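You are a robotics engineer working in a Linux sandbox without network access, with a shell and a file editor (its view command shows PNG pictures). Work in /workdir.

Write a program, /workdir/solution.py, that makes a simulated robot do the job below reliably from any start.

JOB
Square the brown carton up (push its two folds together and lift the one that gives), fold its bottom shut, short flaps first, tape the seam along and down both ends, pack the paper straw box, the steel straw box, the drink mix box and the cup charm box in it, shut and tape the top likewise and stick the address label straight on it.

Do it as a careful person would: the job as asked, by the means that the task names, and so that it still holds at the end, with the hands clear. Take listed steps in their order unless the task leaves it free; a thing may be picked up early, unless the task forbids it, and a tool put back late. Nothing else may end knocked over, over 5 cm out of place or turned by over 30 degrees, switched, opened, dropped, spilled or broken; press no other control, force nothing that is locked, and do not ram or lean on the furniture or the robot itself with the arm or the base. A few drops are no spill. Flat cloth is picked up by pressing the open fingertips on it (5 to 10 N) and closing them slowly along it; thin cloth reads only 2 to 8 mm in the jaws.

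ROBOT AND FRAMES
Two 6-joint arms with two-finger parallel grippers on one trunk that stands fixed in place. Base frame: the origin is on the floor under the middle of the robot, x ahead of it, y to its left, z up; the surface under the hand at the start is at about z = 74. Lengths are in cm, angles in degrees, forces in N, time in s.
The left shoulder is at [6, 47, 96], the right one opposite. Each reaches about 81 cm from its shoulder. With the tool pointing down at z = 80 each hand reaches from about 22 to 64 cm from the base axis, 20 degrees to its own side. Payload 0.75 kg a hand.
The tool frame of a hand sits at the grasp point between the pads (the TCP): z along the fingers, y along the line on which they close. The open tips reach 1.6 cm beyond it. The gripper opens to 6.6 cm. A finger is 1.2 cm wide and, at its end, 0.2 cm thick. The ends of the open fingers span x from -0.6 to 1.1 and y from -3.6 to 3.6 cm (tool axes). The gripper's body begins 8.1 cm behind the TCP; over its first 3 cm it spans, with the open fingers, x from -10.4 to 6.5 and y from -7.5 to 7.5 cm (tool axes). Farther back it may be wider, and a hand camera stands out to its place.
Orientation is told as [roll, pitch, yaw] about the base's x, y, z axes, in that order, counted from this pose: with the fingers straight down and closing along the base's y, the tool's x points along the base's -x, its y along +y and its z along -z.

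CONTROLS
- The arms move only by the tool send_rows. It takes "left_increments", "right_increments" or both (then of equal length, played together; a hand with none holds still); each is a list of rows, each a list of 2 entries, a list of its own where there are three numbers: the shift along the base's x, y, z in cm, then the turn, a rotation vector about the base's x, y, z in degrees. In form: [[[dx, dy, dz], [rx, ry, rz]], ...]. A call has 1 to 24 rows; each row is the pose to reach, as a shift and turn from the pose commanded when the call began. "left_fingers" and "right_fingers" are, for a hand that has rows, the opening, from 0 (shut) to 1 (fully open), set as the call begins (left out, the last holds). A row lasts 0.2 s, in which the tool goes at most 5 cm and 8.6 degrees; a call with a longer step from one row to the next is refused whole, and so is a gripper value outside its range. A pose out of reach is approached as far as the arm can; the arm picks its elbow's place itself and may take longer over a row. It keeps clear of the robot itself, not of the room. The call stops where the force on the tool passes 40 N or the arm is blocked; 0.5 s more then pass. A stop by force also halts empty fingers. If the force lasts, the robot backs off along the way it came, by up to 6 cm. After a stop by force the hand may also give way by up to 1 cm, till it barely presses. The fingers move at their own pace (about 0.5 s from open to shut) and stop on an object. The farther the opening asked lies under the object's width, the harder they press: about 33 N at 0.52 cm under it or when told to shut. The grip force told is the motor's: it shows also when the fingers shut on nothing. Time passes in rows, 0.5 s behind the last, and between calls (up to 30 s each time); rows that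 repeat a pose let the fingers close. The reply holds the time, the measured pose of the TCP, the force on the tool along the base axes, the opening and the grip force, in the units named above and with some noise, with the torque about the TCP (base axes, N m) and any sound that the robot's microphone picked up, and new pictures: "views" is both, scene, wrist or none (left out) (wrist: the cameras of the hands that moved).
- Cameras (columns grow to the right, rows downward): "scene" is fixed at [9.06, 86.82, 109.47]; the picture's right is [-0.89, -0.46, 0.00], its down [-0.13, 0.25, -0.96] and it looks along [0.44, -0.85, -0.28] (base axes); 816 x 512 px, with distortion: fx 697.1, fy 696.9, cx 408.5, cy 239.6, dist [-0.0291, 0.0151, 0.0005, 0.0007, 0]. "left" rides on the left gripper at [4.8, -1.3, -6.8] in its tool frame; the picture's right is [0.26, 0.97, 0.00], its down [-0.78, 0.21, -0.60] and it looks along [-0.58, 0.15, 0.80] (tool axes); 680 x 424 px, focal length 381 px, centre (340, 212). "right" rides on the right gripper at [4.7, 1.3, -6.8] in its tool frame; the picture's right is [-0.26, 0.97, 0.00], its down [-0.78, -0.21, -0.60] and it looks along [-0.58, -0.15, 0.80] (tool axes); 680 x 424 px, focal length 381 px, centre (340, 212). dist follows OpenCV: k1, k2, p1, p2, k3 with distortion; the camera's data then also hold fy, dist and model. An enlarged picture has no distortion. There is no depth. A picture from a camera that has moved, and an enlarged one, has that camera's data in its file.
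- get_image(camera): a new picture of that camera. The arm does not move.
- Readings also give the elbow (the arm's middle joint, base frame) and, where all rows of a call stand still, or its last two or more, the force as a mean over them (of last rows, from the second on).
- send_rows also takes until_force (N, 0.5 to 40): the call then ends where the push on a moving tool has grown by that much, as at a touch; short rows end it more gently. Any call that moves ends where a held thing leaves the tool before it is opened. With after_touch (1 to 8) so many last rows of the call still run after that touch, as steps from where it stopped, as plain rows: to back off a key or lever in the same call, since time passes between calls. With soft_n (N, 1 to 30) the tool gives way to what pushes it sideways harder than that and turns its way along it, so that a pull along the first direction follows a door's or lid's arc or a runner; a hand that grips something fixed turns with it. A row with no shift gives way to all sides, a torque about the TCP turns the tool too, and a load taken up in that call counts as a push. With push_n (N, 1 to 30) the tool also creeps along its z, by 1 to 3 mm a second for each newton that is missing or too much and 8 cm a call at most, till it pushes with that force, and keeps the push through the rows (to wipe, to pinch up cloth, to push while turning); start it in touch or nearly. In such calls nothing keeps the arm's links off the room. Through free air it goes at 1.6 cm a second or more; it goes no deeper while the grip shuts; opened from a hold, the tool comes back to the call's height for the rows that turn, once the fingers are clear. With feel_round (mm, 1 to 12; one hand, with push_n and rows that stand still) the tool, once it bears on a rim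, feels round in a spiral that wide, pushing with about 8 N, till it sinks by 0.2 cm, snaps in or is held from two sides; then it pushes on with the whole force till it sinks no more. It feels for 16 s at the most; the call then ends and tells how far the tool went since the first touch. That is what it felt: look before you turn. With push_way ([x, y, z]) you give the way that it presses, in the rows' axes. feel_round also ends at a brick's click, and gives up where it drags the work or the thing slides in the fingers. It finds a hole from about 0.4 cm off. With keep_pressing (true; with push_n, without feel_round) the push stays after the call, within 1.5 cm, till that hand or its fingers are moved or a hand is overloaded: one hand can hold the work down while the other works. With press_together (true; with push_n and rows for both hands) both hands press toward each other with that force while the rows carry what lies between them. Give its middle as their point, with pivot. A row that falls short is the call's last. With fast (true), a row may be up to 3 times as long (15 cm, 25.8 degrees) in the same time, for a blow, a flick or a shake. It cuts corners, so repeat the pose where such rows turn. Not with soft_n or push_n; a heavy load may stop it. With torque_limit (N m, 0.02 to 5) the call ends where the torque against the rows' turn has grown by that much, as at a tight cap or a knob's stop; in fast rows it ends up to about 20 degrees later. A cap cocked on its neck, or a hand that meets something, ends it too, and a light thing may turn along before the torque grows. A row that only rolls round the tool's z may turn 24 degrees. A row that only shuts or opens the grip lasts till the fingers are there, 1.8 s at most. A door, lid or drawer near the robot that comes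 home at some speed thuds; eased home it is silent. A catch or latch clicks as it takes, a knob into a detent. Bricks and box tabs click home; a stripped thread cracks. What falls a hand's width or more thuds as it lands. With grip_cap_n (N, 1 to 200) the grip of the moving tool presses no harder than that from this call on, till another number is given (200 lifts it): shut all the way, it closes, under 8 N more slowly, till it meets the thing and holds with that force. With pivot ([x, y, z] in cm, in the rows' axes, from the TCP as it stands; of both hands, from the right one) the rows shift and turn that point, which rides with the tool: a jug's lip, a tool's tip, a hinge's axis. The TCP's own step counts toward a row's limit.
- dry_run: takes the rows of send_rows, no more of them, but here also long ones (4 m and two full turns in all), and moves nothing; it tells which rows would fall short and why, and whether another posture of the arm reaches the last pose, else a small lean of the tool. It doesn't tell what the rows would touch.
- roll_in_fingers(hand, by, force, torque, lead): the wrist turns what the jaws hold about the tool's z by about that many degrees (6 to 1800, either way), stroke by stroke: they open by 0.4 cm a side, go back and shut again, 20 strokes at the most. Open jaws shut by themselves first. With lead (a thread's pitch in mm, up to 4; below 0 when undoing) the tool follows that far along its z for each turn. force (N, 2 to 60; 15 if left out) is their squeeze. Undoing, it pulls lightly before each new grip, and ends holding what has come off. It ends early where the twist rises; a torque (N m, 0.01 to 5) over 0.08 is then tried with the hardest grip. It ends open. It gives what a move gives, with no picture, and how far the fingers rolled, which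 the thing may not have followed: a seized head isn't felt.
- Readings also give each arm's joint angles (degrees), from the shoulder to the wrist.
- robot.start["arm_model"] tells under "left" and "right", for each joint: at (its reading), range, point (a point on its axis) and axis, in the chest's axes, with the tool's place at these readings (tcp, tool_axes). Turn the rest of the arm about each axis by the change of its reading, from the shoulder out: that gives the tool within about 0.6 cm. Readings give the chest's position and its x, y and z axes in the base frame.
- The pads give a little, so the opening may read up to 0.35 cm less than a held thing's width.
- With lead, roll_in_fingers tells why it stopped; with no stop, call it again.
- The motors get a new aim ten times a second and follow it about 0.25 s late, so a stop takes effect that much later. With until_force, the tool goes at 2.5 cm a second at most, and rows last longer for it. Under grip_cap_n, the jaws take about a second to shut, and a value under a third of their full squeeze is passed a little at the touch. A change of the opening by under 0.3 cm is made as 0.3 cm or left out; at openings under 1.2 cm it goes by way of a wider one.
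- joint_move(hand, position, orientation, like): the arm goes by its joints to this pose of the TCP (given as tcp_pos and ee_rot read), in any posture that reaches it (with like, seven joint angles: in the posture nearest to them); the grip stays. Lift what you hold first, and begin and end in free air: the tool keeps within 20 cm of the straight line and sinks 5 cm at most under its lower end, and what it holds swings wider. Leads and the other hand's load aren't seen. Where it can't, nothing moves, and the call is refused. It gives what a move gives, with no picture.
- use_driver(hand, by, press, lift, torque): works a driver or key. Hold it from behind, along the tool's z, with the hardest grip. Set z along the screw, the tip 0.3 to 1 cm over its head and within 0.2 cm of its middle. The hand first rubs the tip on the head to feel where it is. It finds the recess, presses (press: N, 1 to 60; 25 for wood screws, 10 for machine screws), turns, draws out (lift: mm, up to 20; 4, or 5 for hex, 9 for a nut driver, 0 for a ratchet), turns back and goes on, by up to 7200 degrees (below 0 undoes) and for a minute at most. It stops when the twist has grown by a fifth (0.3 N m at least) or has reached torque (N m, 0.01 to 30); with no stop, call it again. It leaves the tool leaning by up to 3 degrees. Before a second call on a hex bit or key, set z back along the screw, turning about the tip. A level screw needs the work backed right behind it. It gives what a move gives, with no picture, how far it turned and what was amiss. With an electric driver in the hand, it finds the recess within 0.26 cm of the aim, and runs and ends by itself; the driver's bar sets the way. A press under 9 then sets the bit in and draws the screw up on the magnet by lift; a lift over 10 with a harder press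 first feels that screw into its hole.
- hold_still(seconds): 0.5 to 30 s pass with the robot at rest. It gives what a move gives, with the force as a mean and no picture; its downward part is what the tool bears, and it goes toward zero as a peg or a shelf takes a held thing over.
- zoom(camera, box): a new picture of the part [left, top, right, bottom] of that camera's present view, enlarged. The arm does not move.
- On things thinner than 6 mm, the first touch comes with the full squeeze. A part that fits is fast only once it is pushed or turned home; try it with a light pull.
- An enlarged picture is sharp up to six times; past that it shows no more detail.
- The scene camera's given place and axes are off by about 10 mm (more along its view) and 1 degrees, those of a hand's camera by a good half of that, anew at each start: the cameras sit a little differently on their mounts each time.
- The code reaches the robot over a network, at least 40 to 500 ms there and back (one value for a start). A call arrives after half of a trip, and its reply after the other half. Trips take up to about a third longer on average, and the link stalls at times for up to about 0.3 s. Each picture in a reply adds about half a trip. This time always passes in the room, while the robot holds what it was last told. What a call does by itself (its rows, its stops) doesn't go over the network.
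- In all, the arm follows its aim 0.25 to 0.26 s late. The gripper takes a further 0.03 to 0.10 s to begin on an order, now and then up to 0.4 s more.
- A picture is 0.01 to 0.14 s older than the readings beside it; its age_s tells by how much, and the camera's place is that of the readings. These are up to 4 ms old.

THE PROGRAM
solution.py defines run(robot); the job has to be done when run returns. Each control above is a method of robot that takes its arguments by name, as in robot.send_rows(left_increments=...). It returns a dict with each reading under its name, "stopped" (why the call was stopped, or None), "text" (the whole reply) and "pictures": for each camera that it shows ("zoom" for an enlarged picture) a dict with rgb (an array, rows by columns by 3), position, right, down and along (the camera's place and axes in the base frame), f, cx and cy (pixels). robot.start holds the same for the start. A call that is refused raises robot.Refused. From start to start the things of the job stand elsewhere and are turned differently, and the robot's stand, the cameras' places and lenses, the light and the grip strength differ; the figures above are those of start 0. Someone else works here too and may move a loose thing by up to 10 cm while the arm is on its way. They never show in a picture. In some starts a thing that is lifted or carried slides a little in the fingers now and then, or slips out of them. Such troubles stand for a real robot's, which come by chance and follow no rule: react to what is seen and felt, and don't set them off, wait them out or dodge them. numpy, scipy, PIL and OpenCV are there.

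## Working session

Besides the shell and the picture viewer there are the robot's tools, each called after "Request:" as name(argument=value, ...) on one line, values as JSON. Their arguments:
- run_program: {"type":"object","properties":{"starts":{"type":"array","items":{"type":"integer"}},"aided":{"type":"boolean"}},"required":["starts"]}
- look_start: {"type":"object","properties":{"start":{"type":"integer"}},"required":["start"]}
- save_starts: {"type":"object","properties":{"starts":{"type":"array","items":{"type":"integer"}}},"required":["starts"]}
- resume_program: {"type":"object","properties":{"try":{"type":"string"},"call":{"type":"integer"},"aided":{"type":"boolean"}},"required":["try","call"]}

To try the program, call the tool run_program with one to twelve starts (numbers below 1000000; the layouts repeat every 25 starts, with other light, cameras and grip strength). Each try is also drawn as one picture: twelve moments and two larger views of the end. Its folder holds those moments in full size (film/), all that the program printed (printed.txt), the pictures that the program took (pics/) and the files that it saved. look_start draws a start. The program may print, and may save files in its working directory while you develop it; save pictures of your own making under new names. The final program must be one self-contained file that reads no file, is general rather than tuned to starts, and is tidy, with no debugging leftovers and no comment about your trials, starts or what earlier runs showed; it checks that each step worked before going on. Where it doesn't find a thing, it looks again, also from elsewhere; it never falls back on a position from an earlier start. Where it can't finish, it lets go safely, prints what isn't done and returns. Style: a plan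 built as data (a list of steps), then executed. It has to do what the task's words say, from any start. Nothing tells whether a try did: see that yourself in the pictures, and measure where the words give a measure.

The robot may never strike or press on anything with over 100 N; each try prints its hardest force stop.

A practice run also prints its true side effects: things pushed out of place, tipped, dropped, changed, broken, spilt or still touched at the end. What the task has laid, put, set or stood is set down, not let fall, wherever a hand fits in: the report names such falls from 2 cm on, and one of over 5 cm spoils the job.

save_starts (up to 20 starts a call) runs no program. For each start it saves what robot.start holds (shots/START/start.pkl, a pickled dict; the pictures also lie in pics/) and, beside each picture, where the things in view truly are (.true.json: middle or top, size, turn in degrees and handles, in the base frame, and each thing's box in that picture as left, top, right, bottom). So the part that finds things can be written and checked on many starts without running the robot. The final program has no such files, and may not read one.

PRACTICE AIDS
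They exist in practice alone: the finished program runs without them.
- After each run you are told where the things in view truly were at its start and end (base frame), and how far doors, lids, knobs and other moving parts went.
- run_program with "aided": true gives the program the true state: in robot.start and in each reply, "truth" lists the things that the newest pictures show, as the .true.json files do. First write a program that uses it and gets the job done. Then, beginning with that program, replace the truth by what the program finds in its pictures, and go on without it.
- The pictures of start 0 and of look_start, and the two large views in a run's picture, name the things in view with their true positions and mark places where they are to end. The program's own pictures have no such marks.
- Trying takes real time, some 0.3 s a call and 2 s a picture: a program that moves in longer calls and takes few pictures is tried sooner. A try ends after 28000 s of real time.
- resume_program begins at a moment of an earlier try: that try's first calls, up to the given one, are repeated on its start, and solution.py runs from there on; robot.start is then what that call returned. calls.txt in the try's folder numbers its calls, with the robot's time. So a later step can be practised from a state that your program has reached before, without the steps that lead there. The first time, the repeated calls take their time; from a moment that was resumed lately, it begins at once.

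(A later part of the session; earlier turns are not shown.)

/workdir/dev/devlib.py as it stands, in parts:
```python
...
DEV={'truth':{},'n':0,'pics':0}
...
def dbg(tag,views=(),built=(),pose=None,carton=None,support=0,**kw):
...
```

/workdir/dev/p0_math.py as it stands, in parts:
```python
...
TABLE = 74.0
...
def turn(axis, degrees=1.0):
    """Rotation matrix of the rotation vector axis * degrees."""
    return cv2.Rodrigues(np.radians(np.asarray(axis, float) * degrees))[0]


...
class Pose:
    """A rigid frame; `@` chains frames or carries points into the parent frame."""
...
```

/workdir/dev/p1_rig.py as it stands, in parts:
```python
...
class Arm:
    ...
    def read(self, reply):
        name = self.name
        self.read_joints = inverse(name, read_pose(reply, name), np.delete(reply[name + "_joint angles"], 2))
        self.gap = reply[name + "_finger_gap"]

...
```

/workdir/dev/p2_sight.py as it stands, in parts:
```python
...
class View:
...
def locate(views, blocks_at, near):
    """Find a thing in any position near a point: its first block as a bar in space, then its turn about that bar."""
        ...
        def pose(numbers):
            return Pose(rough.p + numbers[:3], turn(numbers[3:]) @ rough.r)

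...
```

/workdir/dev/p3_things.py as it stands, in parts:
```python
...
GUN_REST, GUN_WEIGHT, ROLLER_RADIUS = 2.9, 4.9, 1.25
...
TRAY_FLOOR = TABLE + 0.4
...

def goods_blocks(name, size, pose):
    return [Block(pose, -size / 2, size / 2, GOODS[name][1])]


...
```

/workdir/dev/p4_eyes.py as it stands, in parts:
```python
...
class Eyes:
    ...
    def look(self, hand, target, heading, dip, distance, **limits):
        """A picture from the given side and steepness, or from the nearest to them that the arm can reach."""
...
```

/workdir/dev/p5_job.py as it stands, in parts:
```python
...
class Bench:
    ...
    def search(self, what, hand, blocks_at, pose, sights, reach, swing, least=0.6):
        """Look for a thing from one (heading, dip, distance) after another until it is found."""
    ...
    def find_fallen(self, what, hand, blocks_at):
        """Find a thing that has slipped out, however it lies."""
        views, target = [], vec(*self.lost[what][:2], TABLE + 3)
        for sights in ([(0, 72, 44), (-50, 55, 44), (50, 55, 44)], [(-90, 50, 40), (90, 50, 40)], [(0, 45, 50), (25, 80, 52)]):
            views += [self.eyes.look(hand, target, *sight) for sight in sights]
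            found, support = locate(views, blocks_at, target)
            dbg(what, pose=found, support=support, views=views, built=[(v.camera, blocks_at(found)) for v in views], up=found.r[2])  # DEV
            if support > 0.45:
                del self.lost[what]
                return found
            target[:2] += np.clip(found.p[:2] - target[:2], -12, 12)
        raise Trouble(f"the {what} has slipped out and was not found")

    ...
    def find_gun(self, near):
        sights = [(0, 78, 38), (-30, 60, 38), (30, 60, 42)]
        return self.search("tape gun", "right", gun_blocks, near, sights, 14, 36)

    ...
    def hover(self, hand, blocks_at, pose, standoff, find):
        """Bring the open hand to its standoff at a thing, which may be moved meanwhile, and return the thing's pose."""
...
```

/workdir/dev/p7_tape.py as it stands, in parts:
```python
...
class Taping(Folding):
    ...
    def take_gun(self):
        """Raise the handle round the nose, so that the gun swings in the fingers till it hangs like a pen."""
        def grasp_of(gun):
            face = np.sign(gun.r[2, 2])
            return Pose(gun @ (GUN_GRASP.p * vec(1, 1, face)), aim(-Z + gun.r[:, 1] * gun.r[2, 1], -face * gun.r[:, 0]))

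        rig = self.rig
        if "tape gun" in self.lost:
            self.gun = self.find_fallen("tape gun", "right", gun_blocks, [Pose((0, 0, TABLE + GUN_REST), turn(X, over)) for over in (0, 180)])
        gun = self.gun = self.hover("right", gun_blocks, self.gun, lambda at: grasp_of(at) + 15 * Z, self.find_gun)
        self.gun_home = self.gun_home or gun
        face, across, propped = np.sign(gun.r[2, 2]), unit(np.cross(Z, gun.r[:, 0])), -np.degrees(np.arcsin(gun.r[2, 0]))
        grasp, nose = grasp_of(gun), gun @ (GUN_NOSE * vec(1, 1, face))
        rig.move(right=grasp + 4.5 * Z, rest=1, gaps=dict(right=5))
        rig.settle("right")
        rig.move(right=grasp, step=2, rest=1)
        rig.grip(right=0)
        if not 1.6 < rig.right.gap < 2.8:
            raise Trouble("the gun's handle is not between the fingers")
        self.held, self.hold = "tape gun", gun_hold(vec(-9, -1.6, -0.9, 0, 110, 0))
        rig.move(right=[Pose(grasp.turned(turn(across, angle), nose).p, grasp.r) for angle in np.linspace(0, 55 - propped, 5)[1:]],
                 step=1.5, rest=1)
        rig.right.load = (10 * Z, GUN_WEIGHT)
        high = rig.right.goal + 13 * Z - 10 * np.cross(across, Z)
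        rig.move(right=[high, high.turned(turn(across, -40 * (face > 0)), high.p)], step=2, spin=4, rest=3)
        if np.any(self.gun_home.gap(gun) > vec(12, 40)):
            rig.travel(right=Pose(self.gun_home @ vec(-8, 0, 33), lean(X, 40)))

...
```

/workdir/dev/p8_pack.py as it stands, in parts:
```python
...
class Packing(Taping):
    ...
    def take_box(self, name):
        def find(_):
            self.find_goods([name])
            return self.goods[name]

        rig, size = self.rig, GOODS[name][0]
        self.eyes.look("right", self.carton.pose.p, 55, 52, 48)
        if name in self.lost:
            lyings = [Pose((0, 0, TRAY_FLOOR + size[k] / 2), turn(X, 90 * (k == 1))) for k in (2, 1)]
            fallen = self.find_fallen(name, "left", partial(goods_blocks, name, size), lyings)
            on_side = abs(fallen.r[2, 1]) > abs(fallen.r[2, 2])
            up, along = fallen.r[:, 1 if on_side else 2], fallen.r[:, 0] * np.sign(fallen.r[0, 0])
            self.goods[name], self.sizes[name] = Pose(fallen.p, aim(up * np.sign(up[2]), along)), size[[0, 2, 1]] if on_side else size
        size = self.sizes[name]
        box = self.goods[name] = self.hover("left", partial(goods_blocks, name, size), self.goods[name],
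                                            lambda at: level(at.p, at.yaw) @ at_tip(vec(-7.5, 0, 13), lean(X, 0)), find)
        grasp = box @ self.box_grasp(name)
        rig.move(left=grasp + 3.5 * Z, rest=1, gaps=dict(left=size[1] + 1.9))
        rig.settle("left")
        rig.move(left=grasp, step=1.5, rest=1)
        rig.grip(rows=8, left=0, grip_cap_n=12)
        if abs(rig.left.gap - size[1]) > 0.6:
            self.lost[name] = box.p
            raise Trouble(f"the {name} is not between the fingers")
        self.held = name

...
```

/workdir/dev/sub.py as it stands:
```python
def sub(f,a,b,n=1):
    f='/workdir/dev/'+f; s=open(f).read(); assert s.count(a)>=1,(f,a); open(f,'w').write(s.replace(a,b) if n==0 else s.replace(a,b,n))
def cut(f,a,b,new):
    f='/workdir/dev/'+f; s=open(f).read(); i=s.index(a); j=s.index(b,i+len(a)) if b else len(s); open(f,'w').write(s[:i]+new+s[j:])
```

```bash
cd /workdir; cat dev/p6_fold.py dev/p8z_label.py
```

```text
# ---------------------------------------------------------------- squaring and folding the carton

RIGHT_FOLD = -LENGTH / 2 - WIDTH


class Folding(Bench):
    """The steps that give the carton its shape."""

    def work_place(self, y, z, axes):
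        """Where the standing carton is worked on: in reach of both arms, short of the label's feeder."""
        x = np.clip(self.label.p[0] - 15, 36.5, 39) if y < -10 else np.clip(self.label.p[0] - 13, 38.5, 39.5)
        return Pose((x, y, TABLE + z), axes)

    def align(self):
        """Slide the flat carton, caged by its bottom flaps, square to the robot and away from the feeder."""
        def cage(at, room, height, force=0):
            left = at_tip(vec(-8.3, LENGTH / 2 - BOARD + 0.7 + room, height), lean(-Y, 4))
            right = at_tip(vec(-8.3, RIGHT_FOLD + BOARD - 0.7 - room, height + 0.15), lean(X, 16, -Y))
            down = -1.0 * Z * (height == 0)
            return dict(left=Push(at @ left, down - force * at.r[:, 1]), right=Push(at @ right, force * at.r[:, 1]))

        rig = self.rig
        goal = level((np.clip(self.label.p[0] - 14, 39, 44), min(self.label.p[1] + 37.5, self.goods_edge - 19.5), TABLE), 0)
        for _ in range(3):
            if self.carton.opening > 18 or np.all(goal.gap(self.carton.footing()) < vec(2, 5)):
                return
            self.approach(lambda: cage(self.carton.footing(), 1.5, 13), dict(left=5.3, right=0))
            footing = self.carton.footing()
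            rig.move(**cage(footing, 1.5, 2), rest=1)
            rig.settle(*HANDS)
            rig.move(**cage(footing, 1.5, 0), step=1.5)
            rig.move(**cage(footing, 0, 0, 8), step=1)
            rig.move(**cage(goal, 0, 0, 8), step=1, spin=2.5, rest=2)
            rig.move(**cage(goal, 1.2, 1), step=1.5)
            rig.move(**cage(goal, 1.5, 13))
            self.set_carton(self.carton.moved(goal @ footing.inv() @ self.carton.pose))
            self.find_carton()
        raise Trouble("the flat carton does not slide into place")

    def open_carton(self):
        """Push the two folds together and lift the right one, which gives once the fingers lie flush on the folds."""
        def left(force, tilt, room=0.0, lift=0.0):
            tips = at_tip(vec(0, LENGTH / 2 + 1.1 + room, lift), lean(-Y, tilt, -Y))
            return Push(at @ tips, at.r @ vec(0, -force, -3 * (lift == 0)))

        def right(force, tilt, angle=0.0, room=0.0, lift=0.0):
            fold = vec(0, -LENGTH / 2, lift + 1.1 * sind(tilt)) + turn(X, -angle) @ vec(0, -WIDTH - 0.2 - room, 0)
            return Push(at @ at_tip(fold, lean(Y, tilt)), at.r @ vec(0, force, -3 * (angle == lift == 0)))

        def standoffs():
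            nonlocal at
            at = self.carton.footing()
            return dict(left=left(0, 10, 2, 12), right=right(0, 24, 0, 2, 12))

        def span():
            return np.linalg.norm(rig.left.pose @ (TIP * Z) - rig.right.pose @ (TIP * Z))

        rig, at = self.rig, None
        if self.carton.opening > 18:
            return
        self.approach(standoffs, dict(left=5.3, right=5.3))
        before = at
        for force, tilt, other in [(29, 12, 30), (32, 17, 34), (32, 10, 27), (33, 20, 33)]:
            rig.move(left=left(0, tilt, 1.7, 0.7), right=right(0, other, 0, 1.7, 0.7), rest=1)
            rig.settle(*HANDS)
            rig.move(left=[left(0, tilt, 1.2), left(0, tilt, -1), left(12, tilt, -0.6)],
                     right=[right(0, other, 0, 1.2), right(0, other, 0, -1), right(12, other, 0, -0.6)], step=0.8, rest=1)
            flat = span()
            if flat < LENGTH + WIDTH + 0.1:
                raise Trouble("a fingertip has slid over a fold")
            rig.move(right=right(14, other, 9), step=0.5)
            rig.move(left=[left(force, tilt + change) for change in (0, 3, -3, 0)], step=0.5, spin=1.2,
                     right=[right(force, other + change, angle) for change, angle in ((0, 10), (3, 11), (-3, 12), (0, 14))])
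            rig.move(left=left(14, tilt), right=[right(22, other - 3, 22), right(14, 22, 38)], step=0.8, rest=1)
            print('span',force,flat,span())  # DEV
            if span() < flat - 0.9:
                break
            rig.move(left=[left(10, tilt), left(0, tilt, 1, 0.2)], right=[right(10, other, 2), right(0, other, 0, 1, 0.2)], step=1)
        else:
            raise Trouble("the carton has not opened")
        at = level((48.5, min(at.p[1], max(self.label.p[1] + 35, 6)), TABLE), 0)
        rig.move(left=left(11, 30, 0, 0.1), right=right(11, 22, 55, 0, -1), step=1.5, spin=4)
        rig.move(right=[right(11, 22, angle, 0, -1.5) for angle in (65, 74)], step=1.5, rest=8)
        rig.move(left=left(0, 22, 0.3, 5), right=right(0, 22, 38, 2), step=1.5)
        rig.move(left=left(0, 20, 3.5, 17), right=right(0, 22, 38, 2.5, 10))
        self.set_carton(self.carton.moved(at @ before.inv() @ self.carton.pose).opened(30))
        self.find_carton()
        if self.carton.opening < 18:
            raise Trouble("the carton has not stayed open")

    def square_carton(self):
        """With the front flap pinned down, push the walls past square so that they spring back to it."""
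        def pin(x, z):
            return at_tip(vec(x, -2.2, z), lean(turn(Z, -9) @ X, 49))

        def push(angle, room=0.0):
            tilt = np.interp(angle, [30, 80, 130], [24, 35, 45])
            fold = vec(-1.2, -LENGTH / 2 - room, BOARD) + turn(X, -angle) @ vec(0, -WIDTH - 0.2, 0)
            slope = min(tilt - FLANK, 90 - angle)
            return at_tip(fold + np.interp(angle, [30, 80], [3.4, 2.8]) * vec(0, sind(slope), -cosd(slope)), lean(Y, tilt))

        rig = self.rig
        if self.carton.opening > 78:
            return
        self.approach(lambda: dict(left=self.carton.footing() @ pin(-13, 16),
                                   right=self.carton.footing() @ push(self.carton.opening, 1.8) + 14 * Z), dict(left=0.8, right=4))
        at, first = self.carton.footing(), int(self.carton.opening)
        rig.move(left=at @ pin(-12.8, 2.2), right=at @ push(first, 1.8), rest=1)
        rig.settle("left")
        rig.move(left=[at @ pin(-10.2, 1.6), Push(at @ pin(-10.2, 0.8), -14 * Z)], step=1.5, rest=1)
        rig.move(right=[Push(at @ push(angle), at.r @ vec(0, sind(angle), cosd(angle)) * angle / 18)
                        for angle in np.linspace(first, 137, 22)], step=1.5, rest=15)
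        rig.move(right=[at @ push(angle) for angle in range(132, 68, -4)], step=1.2)
        rig.move(left=[at @ pin(-10.2, 1.6), at @ pin(-13, 2.5), at @ pin(-13.5, 17)], right=at @ push(70, 3) + 9 * Z, step=2.5)
        self.set_carton(self.carton.opened(85))
        self.find_carton()
        if self.carton.opening < 78:
            raise Trouble("the carton is not square")

    def stand_carton(self):
        """Take the lying carton by its upper bottom flap and stand it on its top flaps."""
        def pinch(back=0, lift=0, dip=0.25):
            flap, side = self.carton.flap("back", "bottom"), self.carton.pose.r[:, 0]
            axes = aim(-flap.r[:, 2] - 0.8 * side - dip * Z, -flap.r[:, 2] - dip * Z)
            return Pose(flap @ vec(0, 0, 6) + side - back * axes[:, 2] + lift * Z, axes)

        rig = self.rig
        if self.carton.pose.r[2, 2] < -0.9:
            return
        self.approach(lambda: dict(left=pinch(5, 10)), dict(left=4.5))
        rig.travel(right=PARK["right"])
        rig.move(left=pinch(4.2), rest=1)
        rig.settle("left")
        rig.move(left=[pinch(), pinch(dip=0)], step=2, rest=1)
        rig.grip(left=0)
        if rig.left.gap < 0.1:
            raise Trouble("the flap is not between the fingers")
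        hold = self.carton.pose.inv() @ pinch(dip=0)
        goal = self.work_place(-5, HEIGHT / 2 + FLAP, np.column_stack([Y, X, -Z]))
        rig.move(left=sweep("left", rig.left.joints, hold, self.carton.pose + 11 * Z, goal + 6 * Z), step=2, spin=7.5)
        rig.move(left=[(goal + 2 * Z) @ hold, (goal - 0.4 * Z) @ hold], step=1, rest=1)
        rig.grip(left=4)
        rig.move(left=rig.left.goal @ Pose(-7 * Z))
        self.set_carton(self.carton.moved(goal))
        self.find_carton()

    def fold_short_flaps(self, end):
        """Push both at once, so that the carton stays, and far past level, since they spring back.

        Each push begins a little toward its fold, which keeps the carton square while the flaps enter.
        """
        def push(wall, angle):
            tilt, aside = np.interp(angle, [0, 90, 130], [38, 32, 22]), np.interp(angle, [40, 100], [1.5, 0])
            point, away = self.carton.flap(wall, end, angle) @ vec(0, -0.3, 5), self.carton.upright().r[:, 0]
            point += away * (1.3 + (self.carton.pose.p - point) @ away) - aside * self.carton.wall(wall).r[:, 0]
            return at_tip(point, lean(self.carton.wall(wall).r[:, 1], tilt, -away))

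        def both(angles, lift=0):
            return {hand: [push(wall, angle) + lift * Z for angle in angles] for hand, wall in zip(HANDS, walls)}

        rig, flaps = self.rig, [(wall, end) for wall in SHORT]
        walls = self.carton.sides()[:2]
        if min(self.carton.flaps[flap] for flap in flaps) > 68:
            return
        first = min(self.carton.flaps[flap] for flap in flaps) - 25
        self.approach(lambda: both([min(first, 0)], 10), dict(left=0, right=0))
        rig.move(**both([first]), rest=1)
        rig.settle(*HANDS)
        last = 150 if end == "bottom" else 145  # the goods lie under the top flaps
        rig.move(**both(np.linspace(first, last, 18)), step=1.5, rest=15)
        rig.move(**both(range(last, 54, -10)), step=2)
        rig.move(**both([50], 8))
        self.set_carton(self.carton.bent(dict.fromkeys(flaps, 78)))
        self.find_carton(flaps)
        if min(self.carton.flaps[flap] for flap in flaps) < 65:
            raise Trouble("a short flap has sprung back")

    def fold_long_flaps(self, end):
        """One hand holds the short flaps under while the other turns a long flap over them; then the second one."""
        def pinch(hand, angle, back=0):
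            flap, side = self.carton.flap(walls[hand], end, angle), SIDE[hand] * self.carton.upright().r[:, 1]
            axes = aim(-side - 0.25 * flap.r[:, 2], -flap.r[:, 2])
            return Pose(flap @ vec(0, 0, 4.6) + 9.8 * side - back * axes[:, 2], axes)

        def wedge(depth):
            top = self.carton.upright()
            return at_tip(top @ vec(2.6 * order - 0.3, 0, HEIGHT / 2 - BOARD / 2 - depth), aim(-Z, -top.r[:, 0]))

        def take(hand):
            rig.move(**{hand: pinch(hand, first[hand], 4)}, rest=1)
            rig.settle(hand)
            rig.move(**{hand: pinch(hand, first[hand])}, step=2, rest=1)
            rig.grip(**{hand: 0})
            return rig.arms[hand].gap > 0.1

        def roll(hand, low, high):
            return [pinch(hand, angle) for angle in np.linspace(low, high, 10)]

        rig, order = self.rig, 1 if end == "bottom" else -1  # at the top, the right hand would meet the feeder on the far side
        walls = dict(zip(HANDS, self.carton.sides()[2:][::order]))
        first = {hand: self.carton.flaps[wall, end] for hand, wall in walls.items()}
        if min(first.values()) > 14:
            return
        self.approach(lambda: dict(left=[pinch("left", first["left"], 9) + 5 * Z] + roll("left", first["left"], 80),
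                                   right=wedge(-10) - 5 * Y), dict(left=3.5))
        if not take("left"):
            raise Trouble("a long flap is not between the fingers")
        rig.move(right=wedge(-6), rest=1)
        rig.settle("right")
        rig.move(right=wedge(1.5), step=1.5, rest=1)
        rig.move(left=roll("left", first["left"], 50), rest=1)
        rig.move(right=[wedge(-5), wedge(-10) - 5 * Y], step=2)
        rig.move(left=roll("left", 50, 75))
        rig.travel(right=[pinch("right", first["right"], 8) + 4 * Z] + roll("right", first["right"], 80), gaps=dict(right=3.5))
        holding = HANDS if take("right") else ["left"]
        if "right" in holding:
            rig.move(right=roll("right", first["right"], 75), rest=12)
        rig.move(**{hand: roll(hand, 70, 45) for hand in holding})
        rig.grip(left=3, right=3)
        rig.move(**{hand: arm.goal @ Pose(-6 * Z) for hand, arm in rig.arms.items()}, step=2)
        flaps = [(wall, end) for wall in LONG]
        self.set_carton(self.carton.bent({**dict.fromkeys(flaps, 42), **{(wall, end): 85 for wall in SHORT}}))
        self.find_carton(flaps)
        if min(self.carton.flaps[flap] for flap in flaps) < 14:
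            raise Trouble("a long flap is not over the short ones")

    def over_ends(self):
        """Standoffs from which both cameras see the standing carton."""
        return {hand: self.carton.upright() @ at_tip(vec(0, 13 * side, 17), lean(-side * Y, 8)) for hand, side in SIDE.items()}

    def crease_long_flaps(self, end):
        """Press both long flaps flat, if they still gape wider than one open hand can hold."""
        def press(angles, lift=0, force=0):
            at = self.carton.upright()
            return {hand: [Push(at_tip(self.carton.flap(wall, end, angle) @ vec(0, -0.4, 4.6) + 3 * SIDE[hand] * at.r[:, 1] + lift * Z,
                                       at.r @ lean(-SIDE[hand] * Y, 42)), -force * Z) for angle in angles]
                    for hand, wall in zip(HANDS, self.carton.sides()[2:])}

        rig, flaps = self.rig, [(wall, end) for wall in LONG]
        for attempt in range(3):
            first = min(self.carton.flaps[flap] for flap in flaps)
            if first > (38, 33, 33)[attempt]:
                return
            if attempt == 2:
                raise Trouble("the long flaps spring back too far")
            self.approach(self.over_ends, dict(left=0, right=0))
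            rig.move(**press([first - 20], 5))
            rig.move(**press(np.linspace(first - 20, 90, 8)), step=1.5)
            rig.move(**press([92], force=12), rest=15)
            rig.move(**press(range(90, 19, -10)), step=2)
            rig.move(**press([20], 6))
            self.set_carton(self.carton.bent(dict.fromkeys(flaps, 42)))
            self.find_carton(flaps)


# ---------------------------------------------------------------- labelling

LABEL_BITE, LABEL_DIP = 1.5, 20  # how far the fingers reach over the label's end, and how steeply
LABEL_HOLD = at_tip(-0.5 * Y, aim(X, Y))  # the tool in the frame of the pinched end: x along the label, z out of its face
LABEL_FREE = LABEL[0] - LABEL_BITE


def pinched(label, rise=0.0):
    """The frame of the pinched end, when the label's other end lies in place and this one is raised by an angle."""
    return label @ Pose(LABEL[0] / 2 * X + LABEL_FREE * vec(-cosd(rise), 0, sind(rise)), turn(Y, LABEL_DIP))


def hanging_label_blocks(end, droop):
    """The label hangs from its pinched end, which the upper finger partly hides."""
    half, stiff = LABEL[1] / 2, LABEL[0] / 4 - LABEL_BITE
    return [Block(end @ Pose(stiff * X, turn(Y, droop)), (0, -half, -0.02), (LABEL_FREE - stiff, half, 0), "white"),
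            Block(end, (-LABEL_BITE, -half, -0.02), (stiff, half, 0), "white"), Block(end, (-8, -2, 0), (0.3, 1.5, 1.5), None)]


class Labelling(Packing):
    """The steps with the address label."""

    def label_place(self):
        """As on the instruction card: along the seam, in the middle of one half of the top."""
        return self.carton.upright() @ level((-2.9, 0, TOP), 90)

    def take_label(self):
        """Pinch the end that stands out over the feeder's edge, and peel the label off."""
        def grasp(label):
            return pinched(label) @ LABEL_HOLD

        def standoffs(label):
            carry = [grasp(label.toward(self.label_place(), share)) for share in np.linspace(0, 1, 7)]
            return [grasp(label) + label.r @ vec(-5, 5, 9)] + carry

        rig = self.rig
        if self.held == "label":
            return
        self.slide_carton(max(self.label.p[1] + 22, -12), 2.5)
        rig.travel(left=PARK["left"])
        label = self.label = self.hover("right", label_blocks, self.find_label(self.label), standoffs, self.find_label)
        rig.move(right=[grasp(label) + label.r @ vec(-5, 0, 9), grasp(label) @ Pose(-4 * Z)], rest=1, gaps=dict(right=2.8))
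        rig.settle("right")
        rig.move(right=grasp(label), step=1.5, rest=1)
        rig.grip(right=0)
        self.held = "label"
        rig.move(right=[grasp(label) + label.r @ vec(*way) for way in ((-1.5, 0, 1.8), (-2.5, 0, 7), (-3, 0, 13))], step=0.9)

    def return_label(self):
        """Lay the label back on its feeder."""
        rig, grasp = self.rig, pinched(self.label) @ LABEL_HOLD
        rig.move(right=[grasp + 12 * Z, grasp + 0.5 * Z], step=1.5, spin=4, rest=1)
        self.held = None
        rig.grip(right=1.2)
        rig.move(right=[rig.right.goal + self.label.r @ vec(*way) for way in ((-4, 0, 0), (-8, 0, 10))], step=0.6)

    def sight_label(self):
        """Hold the label over its place and see from the left how it hangs."""
        def build(numbers):
            blocks = hanging_label_blocks(end @ level((*numbers[:2], 0), numbers[2]), numbers[3])
            return [(view.camera, blocks) for view in views]

        def overlap(numbers):
            return sum(view.slide_score(build(numbers)[0][1], end.p, np.zeros((1, 3)))[0] for view in views)

        rig, views = self.rig, []
        rig.move(right=pinched(self.label_place()) @ LABEL_HOLD + 10 * Z, step=2, spin=4, rest=2)
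        end = rig.right.pose @ LABEL_HOLD.inv()
        for sight in [(-70, 52, 36), (-105, 50, 36), (-50, 62, 36), (-90, 40, 36)]:
            views.append(self.eyes.look("left", end @ (5 * X), *sight))
            if len(views) > 1:
                rough = max((vec(0, 0, yaw, droop) for yaw in range(-24, 25, 6) for droop in (8, 18, 28)), key=overlap)
                numbers, _, support = fit_edges(views, build, rough, vec(0.7, 0.7, 5, 8))
                dbg('held', numbers=numbers.round(1), support=support, views=views, built=build(numbers))  # DEV
                if support > 0.5:
                    self.hold, self.droop = level((*numbers[:2], 0), numbers[2]).inv() @ LABEL_HOLD, numbers[3]
                    return
        self.held = None
        raise Trouble("the label is not seen in the hand")

    def dab(self, along):
        """The left fingertips' way down onto the label at a place along it, and off again."""
        tips = self.label_place() @ at_tip(vec(along, 0, 0.2), lean(-X, 35))
        return [tips + 1.5 * Z, tips, *[Push(tips, -10 * Z)] * 3, tips, tips + 1.5 * Z]

    def stick_label(self):
        """Set the free end down, lay the label back from there, and hold it down while the fingers slide off its glue."""
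        rig = self.rig
        self.carton_is_there()
        label, hanging = self.label_place(), LABEL_DIP + 0.87 * self.droop
        rig.move(right=[pinched(label, hanging) @ self.hold + lift * Z for lift in (4, 1.5)], step=1.5, rest=2)
        rig.settle("right")
        rig.move(right=[pinched(label, rise) @ self.hold for rise in np.linspace(hanging, 5, 4)], step=0.5, rest=1)
        rig.travel(left=self.dab(4.2)[0] + 5 * Z, gaps=dict(left=3.5))
        rig.move(left=self.dab(4.2)[0], rest=1)
        rig.settle("left")
        rig.move(left=self.dab(4.2) + self.dab(1.4)[:4], step=1, rest=1)
        self.held = None
        rig.move(right=rig.right.goal + 0.4 * Z, gaps=dict(right=1.2), rest=3)
        rig.move(right=rig.right.goal - 4 * label.r[:, 0], step=0.4)
        rig.move(right=rig.right.goal + label.r @ vec(-8, 0, 10), step=2)
        rig.move(left=self.dab(1.4)[-2:], step=1)
        rig.travel(right=PARK["right"])
        lsee(self, 'off', at=label.p)  # DEV

    def press_label(self):
        """Press it down all over, from the middle toward each end, in three widths of the hand."""
        rig = self.rig
        rig.travel(left=self.dab(0)[0] + 3 * Z)
        for gap in (0, 3, 5.8):
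            rig.move(left=self.dab(0.8)[0], gaps=dict(left=gap), rest=3)
            rig.move(left=[goal for along in (0.8, -0.8, -2.2, -3.6, -5, 2.2, 3.6, 5) for goal in self.dab(along)], step=1.2)
        rig.move(left=rig.left.goal + 8 * Z)
        lsee(self, 'pressed', at=self.label_place().p)  # DEV

    def check_label(self):
        self.find_carton()
        wanted = self.label_place()
        found = self.search("label", "left", label_blocks, wanted, [(-90, 75, 32), (-60, 55, 34), (-110, 55, 34)], 4, 12)
        if np.any(wanted.gap(found) > vec(2, 5)):
            raise Trouble("the label is not straight in its place")
```

```bash
cd /workdir; cat dev/devlib.py; cat dev/e2.py; cat dev/b.sh; cat dev/all.py; cat dev/dg.sh; ls runs | tail -30
```

```text
import pickle, base64, sys, time, io, traceback
np.set_printoptions(precision=2, suppress=True, linewidth=200)
DEV={'truth':{},'n':0,'pics':0}
_print=print
def print(*a,**k):
    if DEV.get('tofile'):
        with open('log.txt','a') as f: _print(*a,**k,file=f)
        if a and str(a[0]).startswith(('Not done','The job')): _print(*a)
    else: _print(*a,**k)
def T(o): return {t['name'].replace('brown carton ',''):t for t in o.get('truth',[])}
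class Tap:
    def __init__(s,robot,n=0): s.r=robot; DEV['n']=n; s.start=robot.start; s.Refused=robot.Refused; DEV['truth'].update(T(robot.start)); DEV['scene']=DEV.get('scene') or {k:v for k,v in robot.start.get('pictures',{}).get('scene',{}).items() if k!='rgb'}; DEV['robot']=s
    def __getattr__(s,name):
        f=getattr(s.r,name)
        def call(**kw):
            DEV['n']+=1; o=f(**kw); DEV['last']=o
            if DEV.get('tofile') and 'left_tcp_pos' in o and name!='get_image':
                fr=sys._getframe(1); who=[]
                while fr and len(who)<2:
                    if fr.f_code.co_name not in('play','move','grip','<lambda>','do_stage','run'): who.append(f'{fr.f_code.co_name}:{fr.f_lineno}')
                    fr=fr.f_back
                with open('trace.txt','a') as g: _print(DEV['n'],name[:4],*who,*[f"| {np.round(o[h+'_tcp_pos'],1)} F{np.round(o[h+'_contact_force']).astype(int)} g{o[h+'_finger_gap']}" for h in HANDS],*[l[:60] for l in o['text'].splitlines() if l.startswith(('heard','stopped'))],file=g)
            if o.get('truth'): DEV['truth'].update(T(o)); DEV['seen']=o
            for l in o['text'].split('\n'):
                if name in('send_rows','hold_still','joint_move') and not l.startswith(('time','left_','right_','chest','stops so')) and 'joints allow' not in l and not l.startswith('heard: rip'): print(f"   >> #{DEV['n']}",l[:200])
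            return o
        return call
def zoom_at(P,size):
    p=DEV['scene']; d=np.array(P,float)-p['position']; z=d@p['along']; u,v=p['cx']+p['f']*(d@p['right'])/z,p['cy']+p['f']*(d@p['down'])/z; H,W=512,816
    r=min(size/2*p['f']/z,W/2-1); rh=r*H/W; u=np.clip(u,r,W-r); v=np.clip(v,rh,H-rh)
    return DEV['robot'].zoom(camera='scene',box=[int(u-r),int(v-rh),int(u+r),int(v+rh)])
def st(b,tag='',hands=HANDS):
    s=f"{tag} #{DEV['n']}"
    for h in hands:
        a=b.arms[h]; s+=f" | {h[0]} p={a.pose.p.round(1)} e={(a.pose.p-a.goal.p).round(1)} er={np.round(turn_vector(a.pose.r@a.goal.r.T),0)} g={a.gap} m={joint_margin(a.joints):.0f}"
    print(s)
def ck(job,name):
    r=job.rig.robot; job.rig.robot=None; f=io.BytesIO()
    class P(pickle.Pickler):
        def persistent_id(s,o):
            if isinstance(o,type) and globals().get(o.__name__) is o and o.__module__==__name__: return o.__name__
    P(f).dump((job,DEV['scene'])); pickle.dump((DEV['n'],DEV.get('stage'),f.getvalue()),open(f'ck_{name}.pkl','wb')); job.rig.robot=r
RESUME=AFTER=None
def begin(robot):
    if RESUME is None: return Job(Tap(robot))
    n,DEV['skip_to'],s=pickle.loads(base64.b64decode(RESUME))
    class U(pickle.Unpickler):
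        def persistent_load(s,n): return globals()[n]
    job,DEV['scene']=U(io.BytesIO(s)).load(); job.rig.robot=Tap(robot,n); vars(job).setdefault('lost',{}); vars(job).setdefault('sizes',{k:v[0] for k,v in GOODS.items()}); job.held={'gun':'tape gun'}.get(job.held,job.held); job.rig.note(robot.start); return job
def overlay(view,camera,blocks,text=''):
    im=cv2.resize(view.rgb,None,fx=1.5,fy=1.5); im[cv2.resize(view.clear,None,fx=1.5,fy=1.5)<.5]//=2
    m=view.edge_matches(blocks,camera,3)
    if len(m[0]):
        for p,t,s in zip(camera.project(block_points(blocks,m[0],m[1])),m[4],m[5]):
            cv2.circle(im,(int(1.5*p[0]+.75),int(1.5*p[1]+.75)),2,(255,0,0) if t<.2 else (0,255,0) if s else (0,255,255),-1)
    cv2.putText(im,text,(6,28),0,.9,(255,255,0),2); return im
def gun_true(t,near,ty=None):
    c=np.array(t['centre']); h=np.array(t['handles'][0])
    def f(w):
        R=turn(w)@near.r; tl=np.degrees(np.arccos(np.clip(R[2,2],-1,1)))
        return np.r_[(c+R@vec(-9.35,-1.83,0.05)-h)/.05,(tl-t['tilt'])/.4,wrap(atand(R[1,0],R[0,0])-t['yaw'])*np.hypot(R[0,0],R[1,0])/.5*(abs(R[2,0])<.9),w/100,(0 if ty is None else (R[:,2]@ty)/.03)]
    return Pose(c,turn(optimize.least_squares(f,np.zeros(3)+.01).x)@near.r)
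def carton_true(t,prior):
    fl=dict(prior.flaps); th=prior.opening
    for w in WALLS:
        for e in ENDS:
            if f'{w} {e} flap' in t: fl[w,e]=t[f'{w} {e} flap']['now']
    for w in ('left','right','back'):
        if f'{w} wall' in t: th=t[f'{w} wall']['now'] if w!='back' else 180-t[f'{w} wall']['now']
    def mk(x): return Carton(Pose(prior.pose.p+x[:3],turn(x[3:6])@prior.pose.r),th,fl)
    def f(x):
        c=mk(x); r=[x*1e-3]
        if 'brown carton' in t: r.append(c.wall('front').p-t['brown carton']['centre'])
        for w in WALLS:
            if f'{w} wall' in t: r.append(c.wall(w).p-t[f'{w} wall']['centre'])
            for e in ENDS:
                d=t.get(f'{w} {e} flap')
                if d: F=c.flap(w,e); r+=[F.p-d['pivot'],F@vec(0,0,3.5)-d['centre']]
        return np.concatenate(r)
    s=optimize.least_squares(f,np.zeros(6)); c=mk(s.x); c.err=np.abs(s.fun).max(); return c
def cs(c):
    return f"p={c.pose.p.round(1)} yaw={c.pose.yaw:.0f} ez={c.pose.r[2,2]:.2f} o={c.opening:.0f} "+' '.join(e[0]+'='+','.join(str(round(c.flaps[w,e])) for w in WALLS) for e in ENDS if any(abs(c.flaps[w,e])>2 for w in WALLS))
def see(prior,tag='',size=55):
    t=T(zoom_at(prior.pose.p,size))
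    if t: c=carton_true(t,prior); print('  true',tag,f"#{DEV['n']}",cs(c)); return c
NAMES={'label':'address label','tape gun':'red tape gun'}
def dbg(tag,views=(),built=(),pose=None,carton=None,support=0,**kw):
    s=f"{tag} #{DEV['n']} sup={support:.2f}"
    if pose is not None:
        s+=f" p={pose.p.round(1)} yaw={pose.yaw:.1f}"; t=DEV['truth'].get(NAMES.get(tag,tag))
        if t: s+=f"  err={(pose.p-t['centre']).round(1)} {wrap(pose.yaw-t['yaw'],90):.1f}"
    if carton is not None:
        s+=' '+cs(carton)
        if DEV.get('seen') and DEV['seen'] is DEV['last']:
            c=carton_true(T(DEV['seen']),carton); s+=f" ERR={(carton.pose.p-c.pose.p).round(1)}{turn_vector(carton.pose.r@c.pose.r.T).round(0)} o{carton.opening-c.opening:.0f} "+' '.join(f'{k[0][0]}{k[1][0]}{carton.flaps[k]-v:.0f}' for k,v in c.flaps.items() if abs(carton.flaps[k]-v)>4)
    if 'doubt' in kw: n=kw.pop('numbers'); d=kw.pop('doubt'); s+=f"\n  L{n[:12].round(1)} R{n[12:24].round(1)}\n  doubt {d[[0,1,2,6,7,8,9,10]]} {d[[12,13,14,18,19,20,21,22]]}"
    if not (DEV.get('quiet') and support>DEV['quiet'] and tag!='carton'): print(s,*[f'{k}={v}' for k,v in kw.items()])
    if views and tag!='cal': pickle.dump(([(cv2.imencode('.png',v.rgb)[1],v.camera.pose.p,v.camera.pose.r,v.white) for v in views],DEV['truth'],T(DEV.get('seen',{}))),open(f"v{DEV['n']:04d}_{tag.split()[0]}.pkl",'wb'))
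    for v,b in zip(views,built):
        DEV['pics']+=1; cv2.imwrite(f"v{DEV['n']:04d}_{DEV['pics']:03d}_{tag.split()[0]}.jpg",overlay(v,*b,f"#{DEV['n']} {tag} {support:.2f}")[:,:,::-1])
def ik(h,p): q,m=best_posture(h,p if isinstance(p,list) else [p]); return q.round(),round(m)
def steps(j,*names):
    names=[n if isinstance(n,tuple) else (n,) for n in names]; keys=['_'.join(map(str,n)).replace(' ','') for n in names]
    for n in names[keys.index(AFTER)+1 if AFTER in keys else 0:]:
        print('==',*n)
        try: getattr(j,n[0])(*n[1:])
        except Trouble as e: print('TROUBLE',e); see(j.carton,'end'); return False
        ck(j,'_'.join(map(str,n)).replace(' ',''))
    return True
def trace(j,chunk=99,size=55,extra=None):
    old=getattr(Rig,'_play',Rig.play); Rig._play=old; state={'c':j.carton}
    if not chunk: Rig.play=old; return
    def play(s,paths,gaps=None,**k):
        n=max(map(len,paths.values())); fr=sys._getframe(2); name=fr.f_code.co_name
        if name in('travel','settle','flip_wrist'): return old(s,paths,gaps,**k)
        for a in range(0,n,chunk):
            r=old(s,{h:p[a:a+chunk] for h,p in paths.items()},gaps,**k)
            if extra: extra(f'L{fr.f_lineno}')
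            else: state['c']=see(state['c'],f'{name[:5]}{fr.f_lineno}',size) or state['c']
            if r: return r
    Rig.play=play
def gsee(j,tag='',size=45):
    if not DEV.get('gsee'): return
    a=j.rig.right; g=a.pose@j.hold.inv(); t=T(zoom_at(g.p,size))
    if 'red tape gun' not in t: print(tag,'gun unseen'); return
    e=gun_true(t['red tape gun'],g,a.pose.r[:,1]); h=e.inv()@a.pose; c=carton_true(t,j.carton) if any('wall' in k for k in t) else j.carton; u=c.upright().inv()
    print(f"  gun {tag} #{DEV['n']} hold={h.p.round(1)} b={atand(h.r[0,2],-h.r[2,2]):.1f} flex={-57*h.r[0,1]:.0f} roller true={(u@(e@GUN_ROLLER)).round(1)} est={(j.carton.upright().inv()@(g@GUN_ROLLER)).round(1)} steer={57*(u.r@e.r[:,2])[1]:.1f} g={a.gap} m={joint_margin(a.joints):.0f} c={(c.pose.p-j.carton.pose.p).round(1)[:2]} f={[round(c.flaps[w,e]) for e in ENDS for w in LONG]}")
    return h

def lsee(j,tag='',size=26,at=None):
    if not DEV.get('lsee',1): return
    a=j.rig.right; o=zoom_at(a.pose@(4*Z) if at is None else at,size); t=T(o).get('address label'); u=j.carton.upright().inv()
    cv2.imwrite(f"l{DEV['n']:04d}_{tag}.jpg",o['pictures']['zoom']['rgb'][:,:,::-1])
    print(f"  label {tag} #{DEV['n']} g={a.gap} tip={(a.pose@(TIP*Z)).round(1)} {j.rig.heard[-20:]}",t and {k:v for k,v in t.items() if k not in('name','box')}); j.rig.heard=''

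def dev_stage(name):
    DEV['stage']=name
    if DEV.get('skip_to') and DEV['skip_to']!=name: return True
    if DEV.get('stop_at') and name.startswith(DEV['stop_at']): DEV['stopped']=True
    return DEV.get('stopped')
def dev_step(j,name,args):
    if DEV.get('skip_to'):
        if AFTER.split('_',1)[1].replace('pack','take_box').replace('check_take_boxed','check_packed')!=name: return True
        DEV['skip_to']=None
    ck(j,f"{DEV['n']:04d}_{name}"); print('==',name,*args,f"#{DEV['n']} cpu={time.process_time():.0f}")
    if DEV.get('hook'): DEV['hook'](j,name,args)
def dev_trouble(j,e):
    print('TROUBLE',f"#{DEV['n']}",e)
    if j.carton:
        o=zoom_at(j.carton.pose.p,70); cv2.imwrite(f"x{DEV['n']:04d}_trouble.jpg",o['pictures']['zoom']['rgb'][:,:,::-1])
        if any('wall' in k for k in T(o)): print('  true',cs(carton_true(T(o),j.carton)))
DEV['quiet']=0.; DEV['gsee']=1; DEV['stop_at']='turn it'
def hook(j,name,args):
    if name=='put_gun' and not DEV.get('dropped'):
        DEV['dropped']=1; DEV['gsee']=0
        j.rig.move(right=j.rig.right.goal+vec(8,0,-6)); j.rig.grip(right=5); j.rig.grip(right=0)
        raise Trouble('dropped on purpose')
DEV['hook']=hook
#!/bin/bash
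# usage: b.sh exp.py [try ckname]
cd /workdir
cat $(ls dev/p[0-9]*.py) dev/devlib.py | sed 's/undone = Job(robot)/undone = begin(robot)/' > solution.py
if [ -n "$2" ]; then python3 - <<P >> solution.py
import base64,pickle,sys
d=open('runs/$2/ck_$3.pkl','rb').read(); print('RESUME=%r; AFTER="$3"'%base64.b64encode(d)); print('resume $2 call',pickle.loads(d)[0],file=sys.stderr)
P
fi
cat dev/$1 >> solution.py; python3 -m py_compile solution.py; date
DEV['quiet']=0.; DEV['tofile']=1
#!/bin/bash
# digest of runs: troubles, stops, odd sounds
cd /workdir
for d in runs/$1*; do echo "--- $d: $(tail -1 $d/printed.txt)"; awk '/^==/{s=$2" "$3" "$4} /TROUBLE|>> #/{ if ($0 !~ /heard: (rip, )*snap(, rip)*$/) print "  ["s"] " substr($0,1,150)}' $d/log.txt; done
091_start6
092_start6
093_start6
094_start6
095_start6
096_start6
097_start6
098_start6
099_start6
100_start6
101_start6
102_start6
103_start0
103_start12
103_start16
103_start9
104_start101
104_start102
104_start103
104_start104
104_start105
104_start107
104_start108
104_start110
104_start111
104_start113
104_start114
104_start115
105_start114
106_start114
```

```bash
cd /workdir; python3 - <<'E'
exec(open('/workdir/dev/sub.py').read())
sub('p3_things.py','''def goods_blocks(name, size, pose):''','''def gun_model(pose):
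    """The model that suits a gun as it lies."""
    return gun_blocks if pose.r[2, 2] > 0.9 else hanging_gun_blocks


def goods_blocks(name, size, pose):''')
sub('p5_job.py','''self.search("tape gun", "right", gun_blocks, near''','''self.search("tape gun", "right", gun_model(near), near''')
sub('p5_job.py','''        for sights in ([(0, 72, 44), (-50, 55, 44), (50, 55, 44)], [(-90, 50, 40), (90, 50, 40)], [(0, 45, 50), (25, 80, 52)]):
            views += [self.eyes.look(hand, target, *sight) for sight in sights]
            found, support = locate(views, blocks_at, target)
            dbg(what, pose=found, support=support, views=views, built=[(v.camera, blocks_at(found)) for v in views], up=found.r[2])  # DEV
            if support > 0.45:
''','''        for sights in ([(0, 72, 44), (-50, 55, 44), (50, 55, 44)], [(-90, 50, 38), (90, 50, 38)], [(0, 45, 50), (25, 80, 52)]):
            views += [self.eyes.look(hand, target, *sight) for sight in sights]
            found, support = locate(views, blocks_at, target)
            dbg(what, pose=found, support=support, views=views, built=[(v.camera, blocks_at(found)) for v in views], up=found.r[2])  # DEV
            if support > (0.65 if len(views) < 5 else 0.42):
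''')
sub('p7_tape.py','''        if "tape gun" in self.lost:
            self.gun = self.find_fallen("tape gun", "right", gun_blocks, [Pose((0, 0, TABLE + GUN_REST), turn(X, over)) for over in (0, 180)])
        gun = self.gun = self.hover("right", gun_blocks, self.gun, lambda at: grasp_of(at) + 15 * Z, self.find_gun)
''','''        if "tape gun" in self.lost:
            self.gun = self.find_fallen("tape gun", "right", hanging_gun_blocks)
        if abs(self.gun.r[2, 2]) < 0.6:
            self.lay_gun_over()
        gun = self.gun = self.hover("right", gun_model(self.gun), self.gun, lambda at: grasp_of(at) + 15 * Z, self.find_gun)
''')
sub('p8_pack.py','''            lyings = [Pose((0, 0, TRAY_FLOOR + size[k] / 2), turn(X, 90 * (k == 1))) for k in (2, 1)]
            fallen = self.find_fallen(name, "left", partial(goods_blocks, name, size), lyings)
''','''            fallen = self.find_fallen(name, "left", partial(goods_blocks, name, size))
''')
E
cat runs/106_start114/printed.txt | tail -30; ls runs/106_start114; cat dev/lo.py
```

```text
tape gun #388 sup=0.09 p=[ 51.2 -23.8  77. ] yaw=-3.7  err=[ 2.2  9.4 -4.2] 11.3 up=[-0.03  0.02 -1.  ]
tape gun #396 sup=0.12 p=[ 32.6 -16.2  76.2] yaw=-8.7  err=[-16.4  17.   -5. ] 6.3 up=[ 0.01  0.02 -1.  ]
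tape gun #402 sup=0.08 p=[ 32.2 -18.9  75.9] yaw=2.6  err=[-16.8  14.3  -5.3] 17.6 up=[0.01 0.01 1.  ]
  the tape gun has slipped out and was not found
TROUBLE #402 the tape gun has slipped out and was not found
  true p=[ 37.7 -11.3  85.9] yaw=98 ez=-1.00 o=90 b=90,90,90,90
== withdraw #403 cpu=71
== review #405 cpu=71
carton #409 sup=0.77 p=[ 38.2 -11.5  85.8] yaw=98 ez=-1.00 o=89 b=83,95,96,95 ERR=[ 0.4 -0.2 -0.1][-0.  0. -0.] o-1 fb-8 lb5 bb6 rb5
== fetch_gun #409 cpu=76
tape gun #416 sup=0.10 p=[ 51.2 -23.6  76.8] yaw=-5.5  err=[ 2.2  9.6 -4.4] 9.5 up=[ 0.01  0.02 -1.  ]
tape gun #424 sup=0.13 p=[ 37.8 -16.2  78.1] yaw=-2.2  err=[-11.2  17.   -3.1] 12.8 up=[-0.04  0.   -1.  ]
tape gun #430 sup=0.12 p=[ 32.4 -16.3  76.7] yaw=-2.6  err=[-16.6  16.9  -4.5] 12.4 up=[-0.05  0.06 -1.  ]
  the tape gun has slipped out and was not found
TROUBLE #430 the tape gun has slipped out and was not found
  true p=[ 37.7 -11.3  85.9] yaw=98 ez=-1.00 o=90 b=90,90,90,90
== withdraw #431 cpu=102
== review #433 cpu=102
carton #437 sup=0.75 p=[ 38.2 -11.6  85.8] yaw=98 ez=-1.00 o=89 b=85,100,96,95 ERR=[ 0.5 -0.3 -0.1][-0.  0. -0.] o-1 fb-5 lb10 bb6 rb5
== fetch_gun #437 cpu=106
tape gun #444 sup=0.10 p=[ 33.8 -18.   77.2] yaw=-43.2  err=[-15.2  15.2  -4. ] -28.2 up=[-0.01  0.    1.  ]
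tape gun #450 sup=0.03 p=[ 32.4 -21.3  77.9] yaw=60.8  err=[-16.6  11.9  -3.3] -14.2 up=[ 0.03  0.03 -1.  ]
tape gun #455 sup=0.10 p=[ 45.7 -19.2  77.1] yaw=154.0  err=[-3.3 14.  -4.1] -11.0 up=[-0.05  0.03 -1.  ]
  the tape gun has slipped out and was not found
TROUBLE #455 the tape gun has slipped out and was not found
  true p=[ 37.7 -11.3  85.9] yaw=98 ez=-1.00 o=90 b=90,90,90,90
== withdraw #456 cpu=131
== withdraw #458 cpu=131
== park #460 cpu=131
Not done: have the gun back in its place after the bottom.
calls.txt
ck_0254_tape_seam.pkl
ck_0335_put_gun.pkl
ck_0339_withdraw.pkl
ck_0341_review.pkl
ck_0345_check_tape.pkl
ck_0353_fetch_gun.pkl
ck_0375_withdraw.pkl
ck_0377_review.pkl
ck_0381_fetch_gun.pkl
ck_0403_withdraw.pkl
ck_0405_review.pkl
ck_0409_fetch_gun.pkl
ck_0431_withdraw.pkl
ck_0433_review.pkl
ck_0437_fetch_gun.pkl
ck_0456_withdraw.pkl
ck_0458_withdraw.pkl
ck_0460_park.pkl
film
film.png
pics
printed.txt
solution.py
t351.png
t353.png
v0257_001_glance.jpg
v0257_glance.pkl
v0265_002_hold.jpg
v0265_003_hold.jpg
v0265_004_hold.jpg
v0265_hold.pkl
v0345_005_carton.jpg
v0345_006_carton.jpg
v0345_carton.pkl
v0349_007_carton.jpg
v0349_008_carton.jpg
v0349_carton.pkl
v0360_009_tape.jpg
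v0360_010_tape.jpg
v0360_011_tape.jpg
v0360_tape.pkl
v0368_012_tape.jpg
v0368_013_tape.jpg
v0368_014_tape.jpg
v0368_015_tape.jpg
v0368_016_tape.jpg
v0368_tape.pkl
v0374_017_tape.jpg
v0374_018_tape.jpg
v0374_019_tape.jpg
v0374_020_tape.jpg
v0374_021_tape.jpg
v0374_022_tape.jpg
v0374_023_tape.jpg
v0374_tape.pkl
v0381_024_carton.jpg
v0381_025_carton.jpg
v0381_carton.pkl
v0388_026_tape.jpg
v0388_027_tape.jpg
v0388_028_tape.jpg
v0388_tape.pkl
v0396_029_tape.jpg
v0396_030_tape.jpg
v0396_031_tape.jpg
v0396_032_tape.jpg
v0396_033_tape.jpg
v0396_tape.pkl
v0402_034_tape.jpg
v0402_035_tape.jpg
v0402_036_tape.jpg
v0402_037_tape.jpg
v0402_038_tape.jpg
v0402_039_tape.jpg
v0402_040_tape.jpg
v0402_tape.pkl
v0409_041_carton.jpg
v0409_042_carton.jpg
v0409_carton.pkl
v0416_043_tape.jpg
v0416_044_tape.jpg
v0416_045_tape.jpg
v0416_tape.pkl
v0424_046_tape.jpg
v0424_047_tape.jpg
v0424_048_tape.jpg
v0424_049_tape.jpg
v0424_050_tape.jpg
v0424_tape.pkl
v0430_051_tape.jpg
v0430_052_tape.jpg
v0430_053_tape.jpg
v0430_054_tape.jpg
v0430_055_tape.jpg
v0430_056_tape.jpg
v0430_057_tape.jpg
v0430_tape.pkl
v0437_058_carton.jpg
v0437_059_carton.jpg
v0437_carton.pkl
v0444_060_tape.jpg
v0444_061_tape.jpg
v0444_062_tape.jpg
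v0444_tape.pkl
v0450_063_tape.jpg
v0450_064_tape.jpg
v0450_065_tape.jpg
v0450_066_tape.jpg
v0450_067_tape.jpg
v0450_tape.pkl
v0455_068_tape.jpg
v0455_069_tape.jpg
v0455_070_tape.jpg
v0455_071_tape.jpg
v0455_072_tape.jpg
v0455_073_tape.jpg
v0455_074_tape.jpg
v0455_tape.pkl
x0339_trouble.jpg
x0375_trouble.jpg
x0403_trouble.jpg
x0431_trouble.jpg
x0456_trouble.jpg
exec(open('/workdir/dev/ld.py').read())
import time
def views_of(f):
    vs,tr,seen=pickle.load(open(f,'rb'))
    return [View(cv2.imdecode(b,1),Camera(Pose(p,r),381,vec(339.5,211.5)),w) for b,p,r,w in vs],tr
if __name__=='__main__':
    out=[]
    for f in sys.argv[1:]:
        vs,tr=views_of(f); key=f.split('_')[-1][:-4]
        name='red tape gun' if key=='tape' else next(k for k in GOODS if k.startswith(key))
        B=hanging_gun_blocks if key=='tape' else partial(goods_blocks,name,GOODS[name][0])
        t=time.time(); P,s=locate(vs,B,np.array(tr[name]['centre'])+vec(7,-6,0))
        print(f,len(vs),f'{time.time()-t:.1f}s sup={s:.2f}',P.p,P.r[2],round(P.yaw),tr[name]['centre'],tr[name].get('tilt'),tr[name]['yaw'])
        out+=[cv2.resize(overlay(v,v.camera,B(P)),None,fx=.45,fy=.45) for v in vs[:3]]
    cv2.imwrite('m.png',np.vstack([np.hstack(out[k:k+3]) for k in range(0,len(out),3)][:4])[:,:,::-1])
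```

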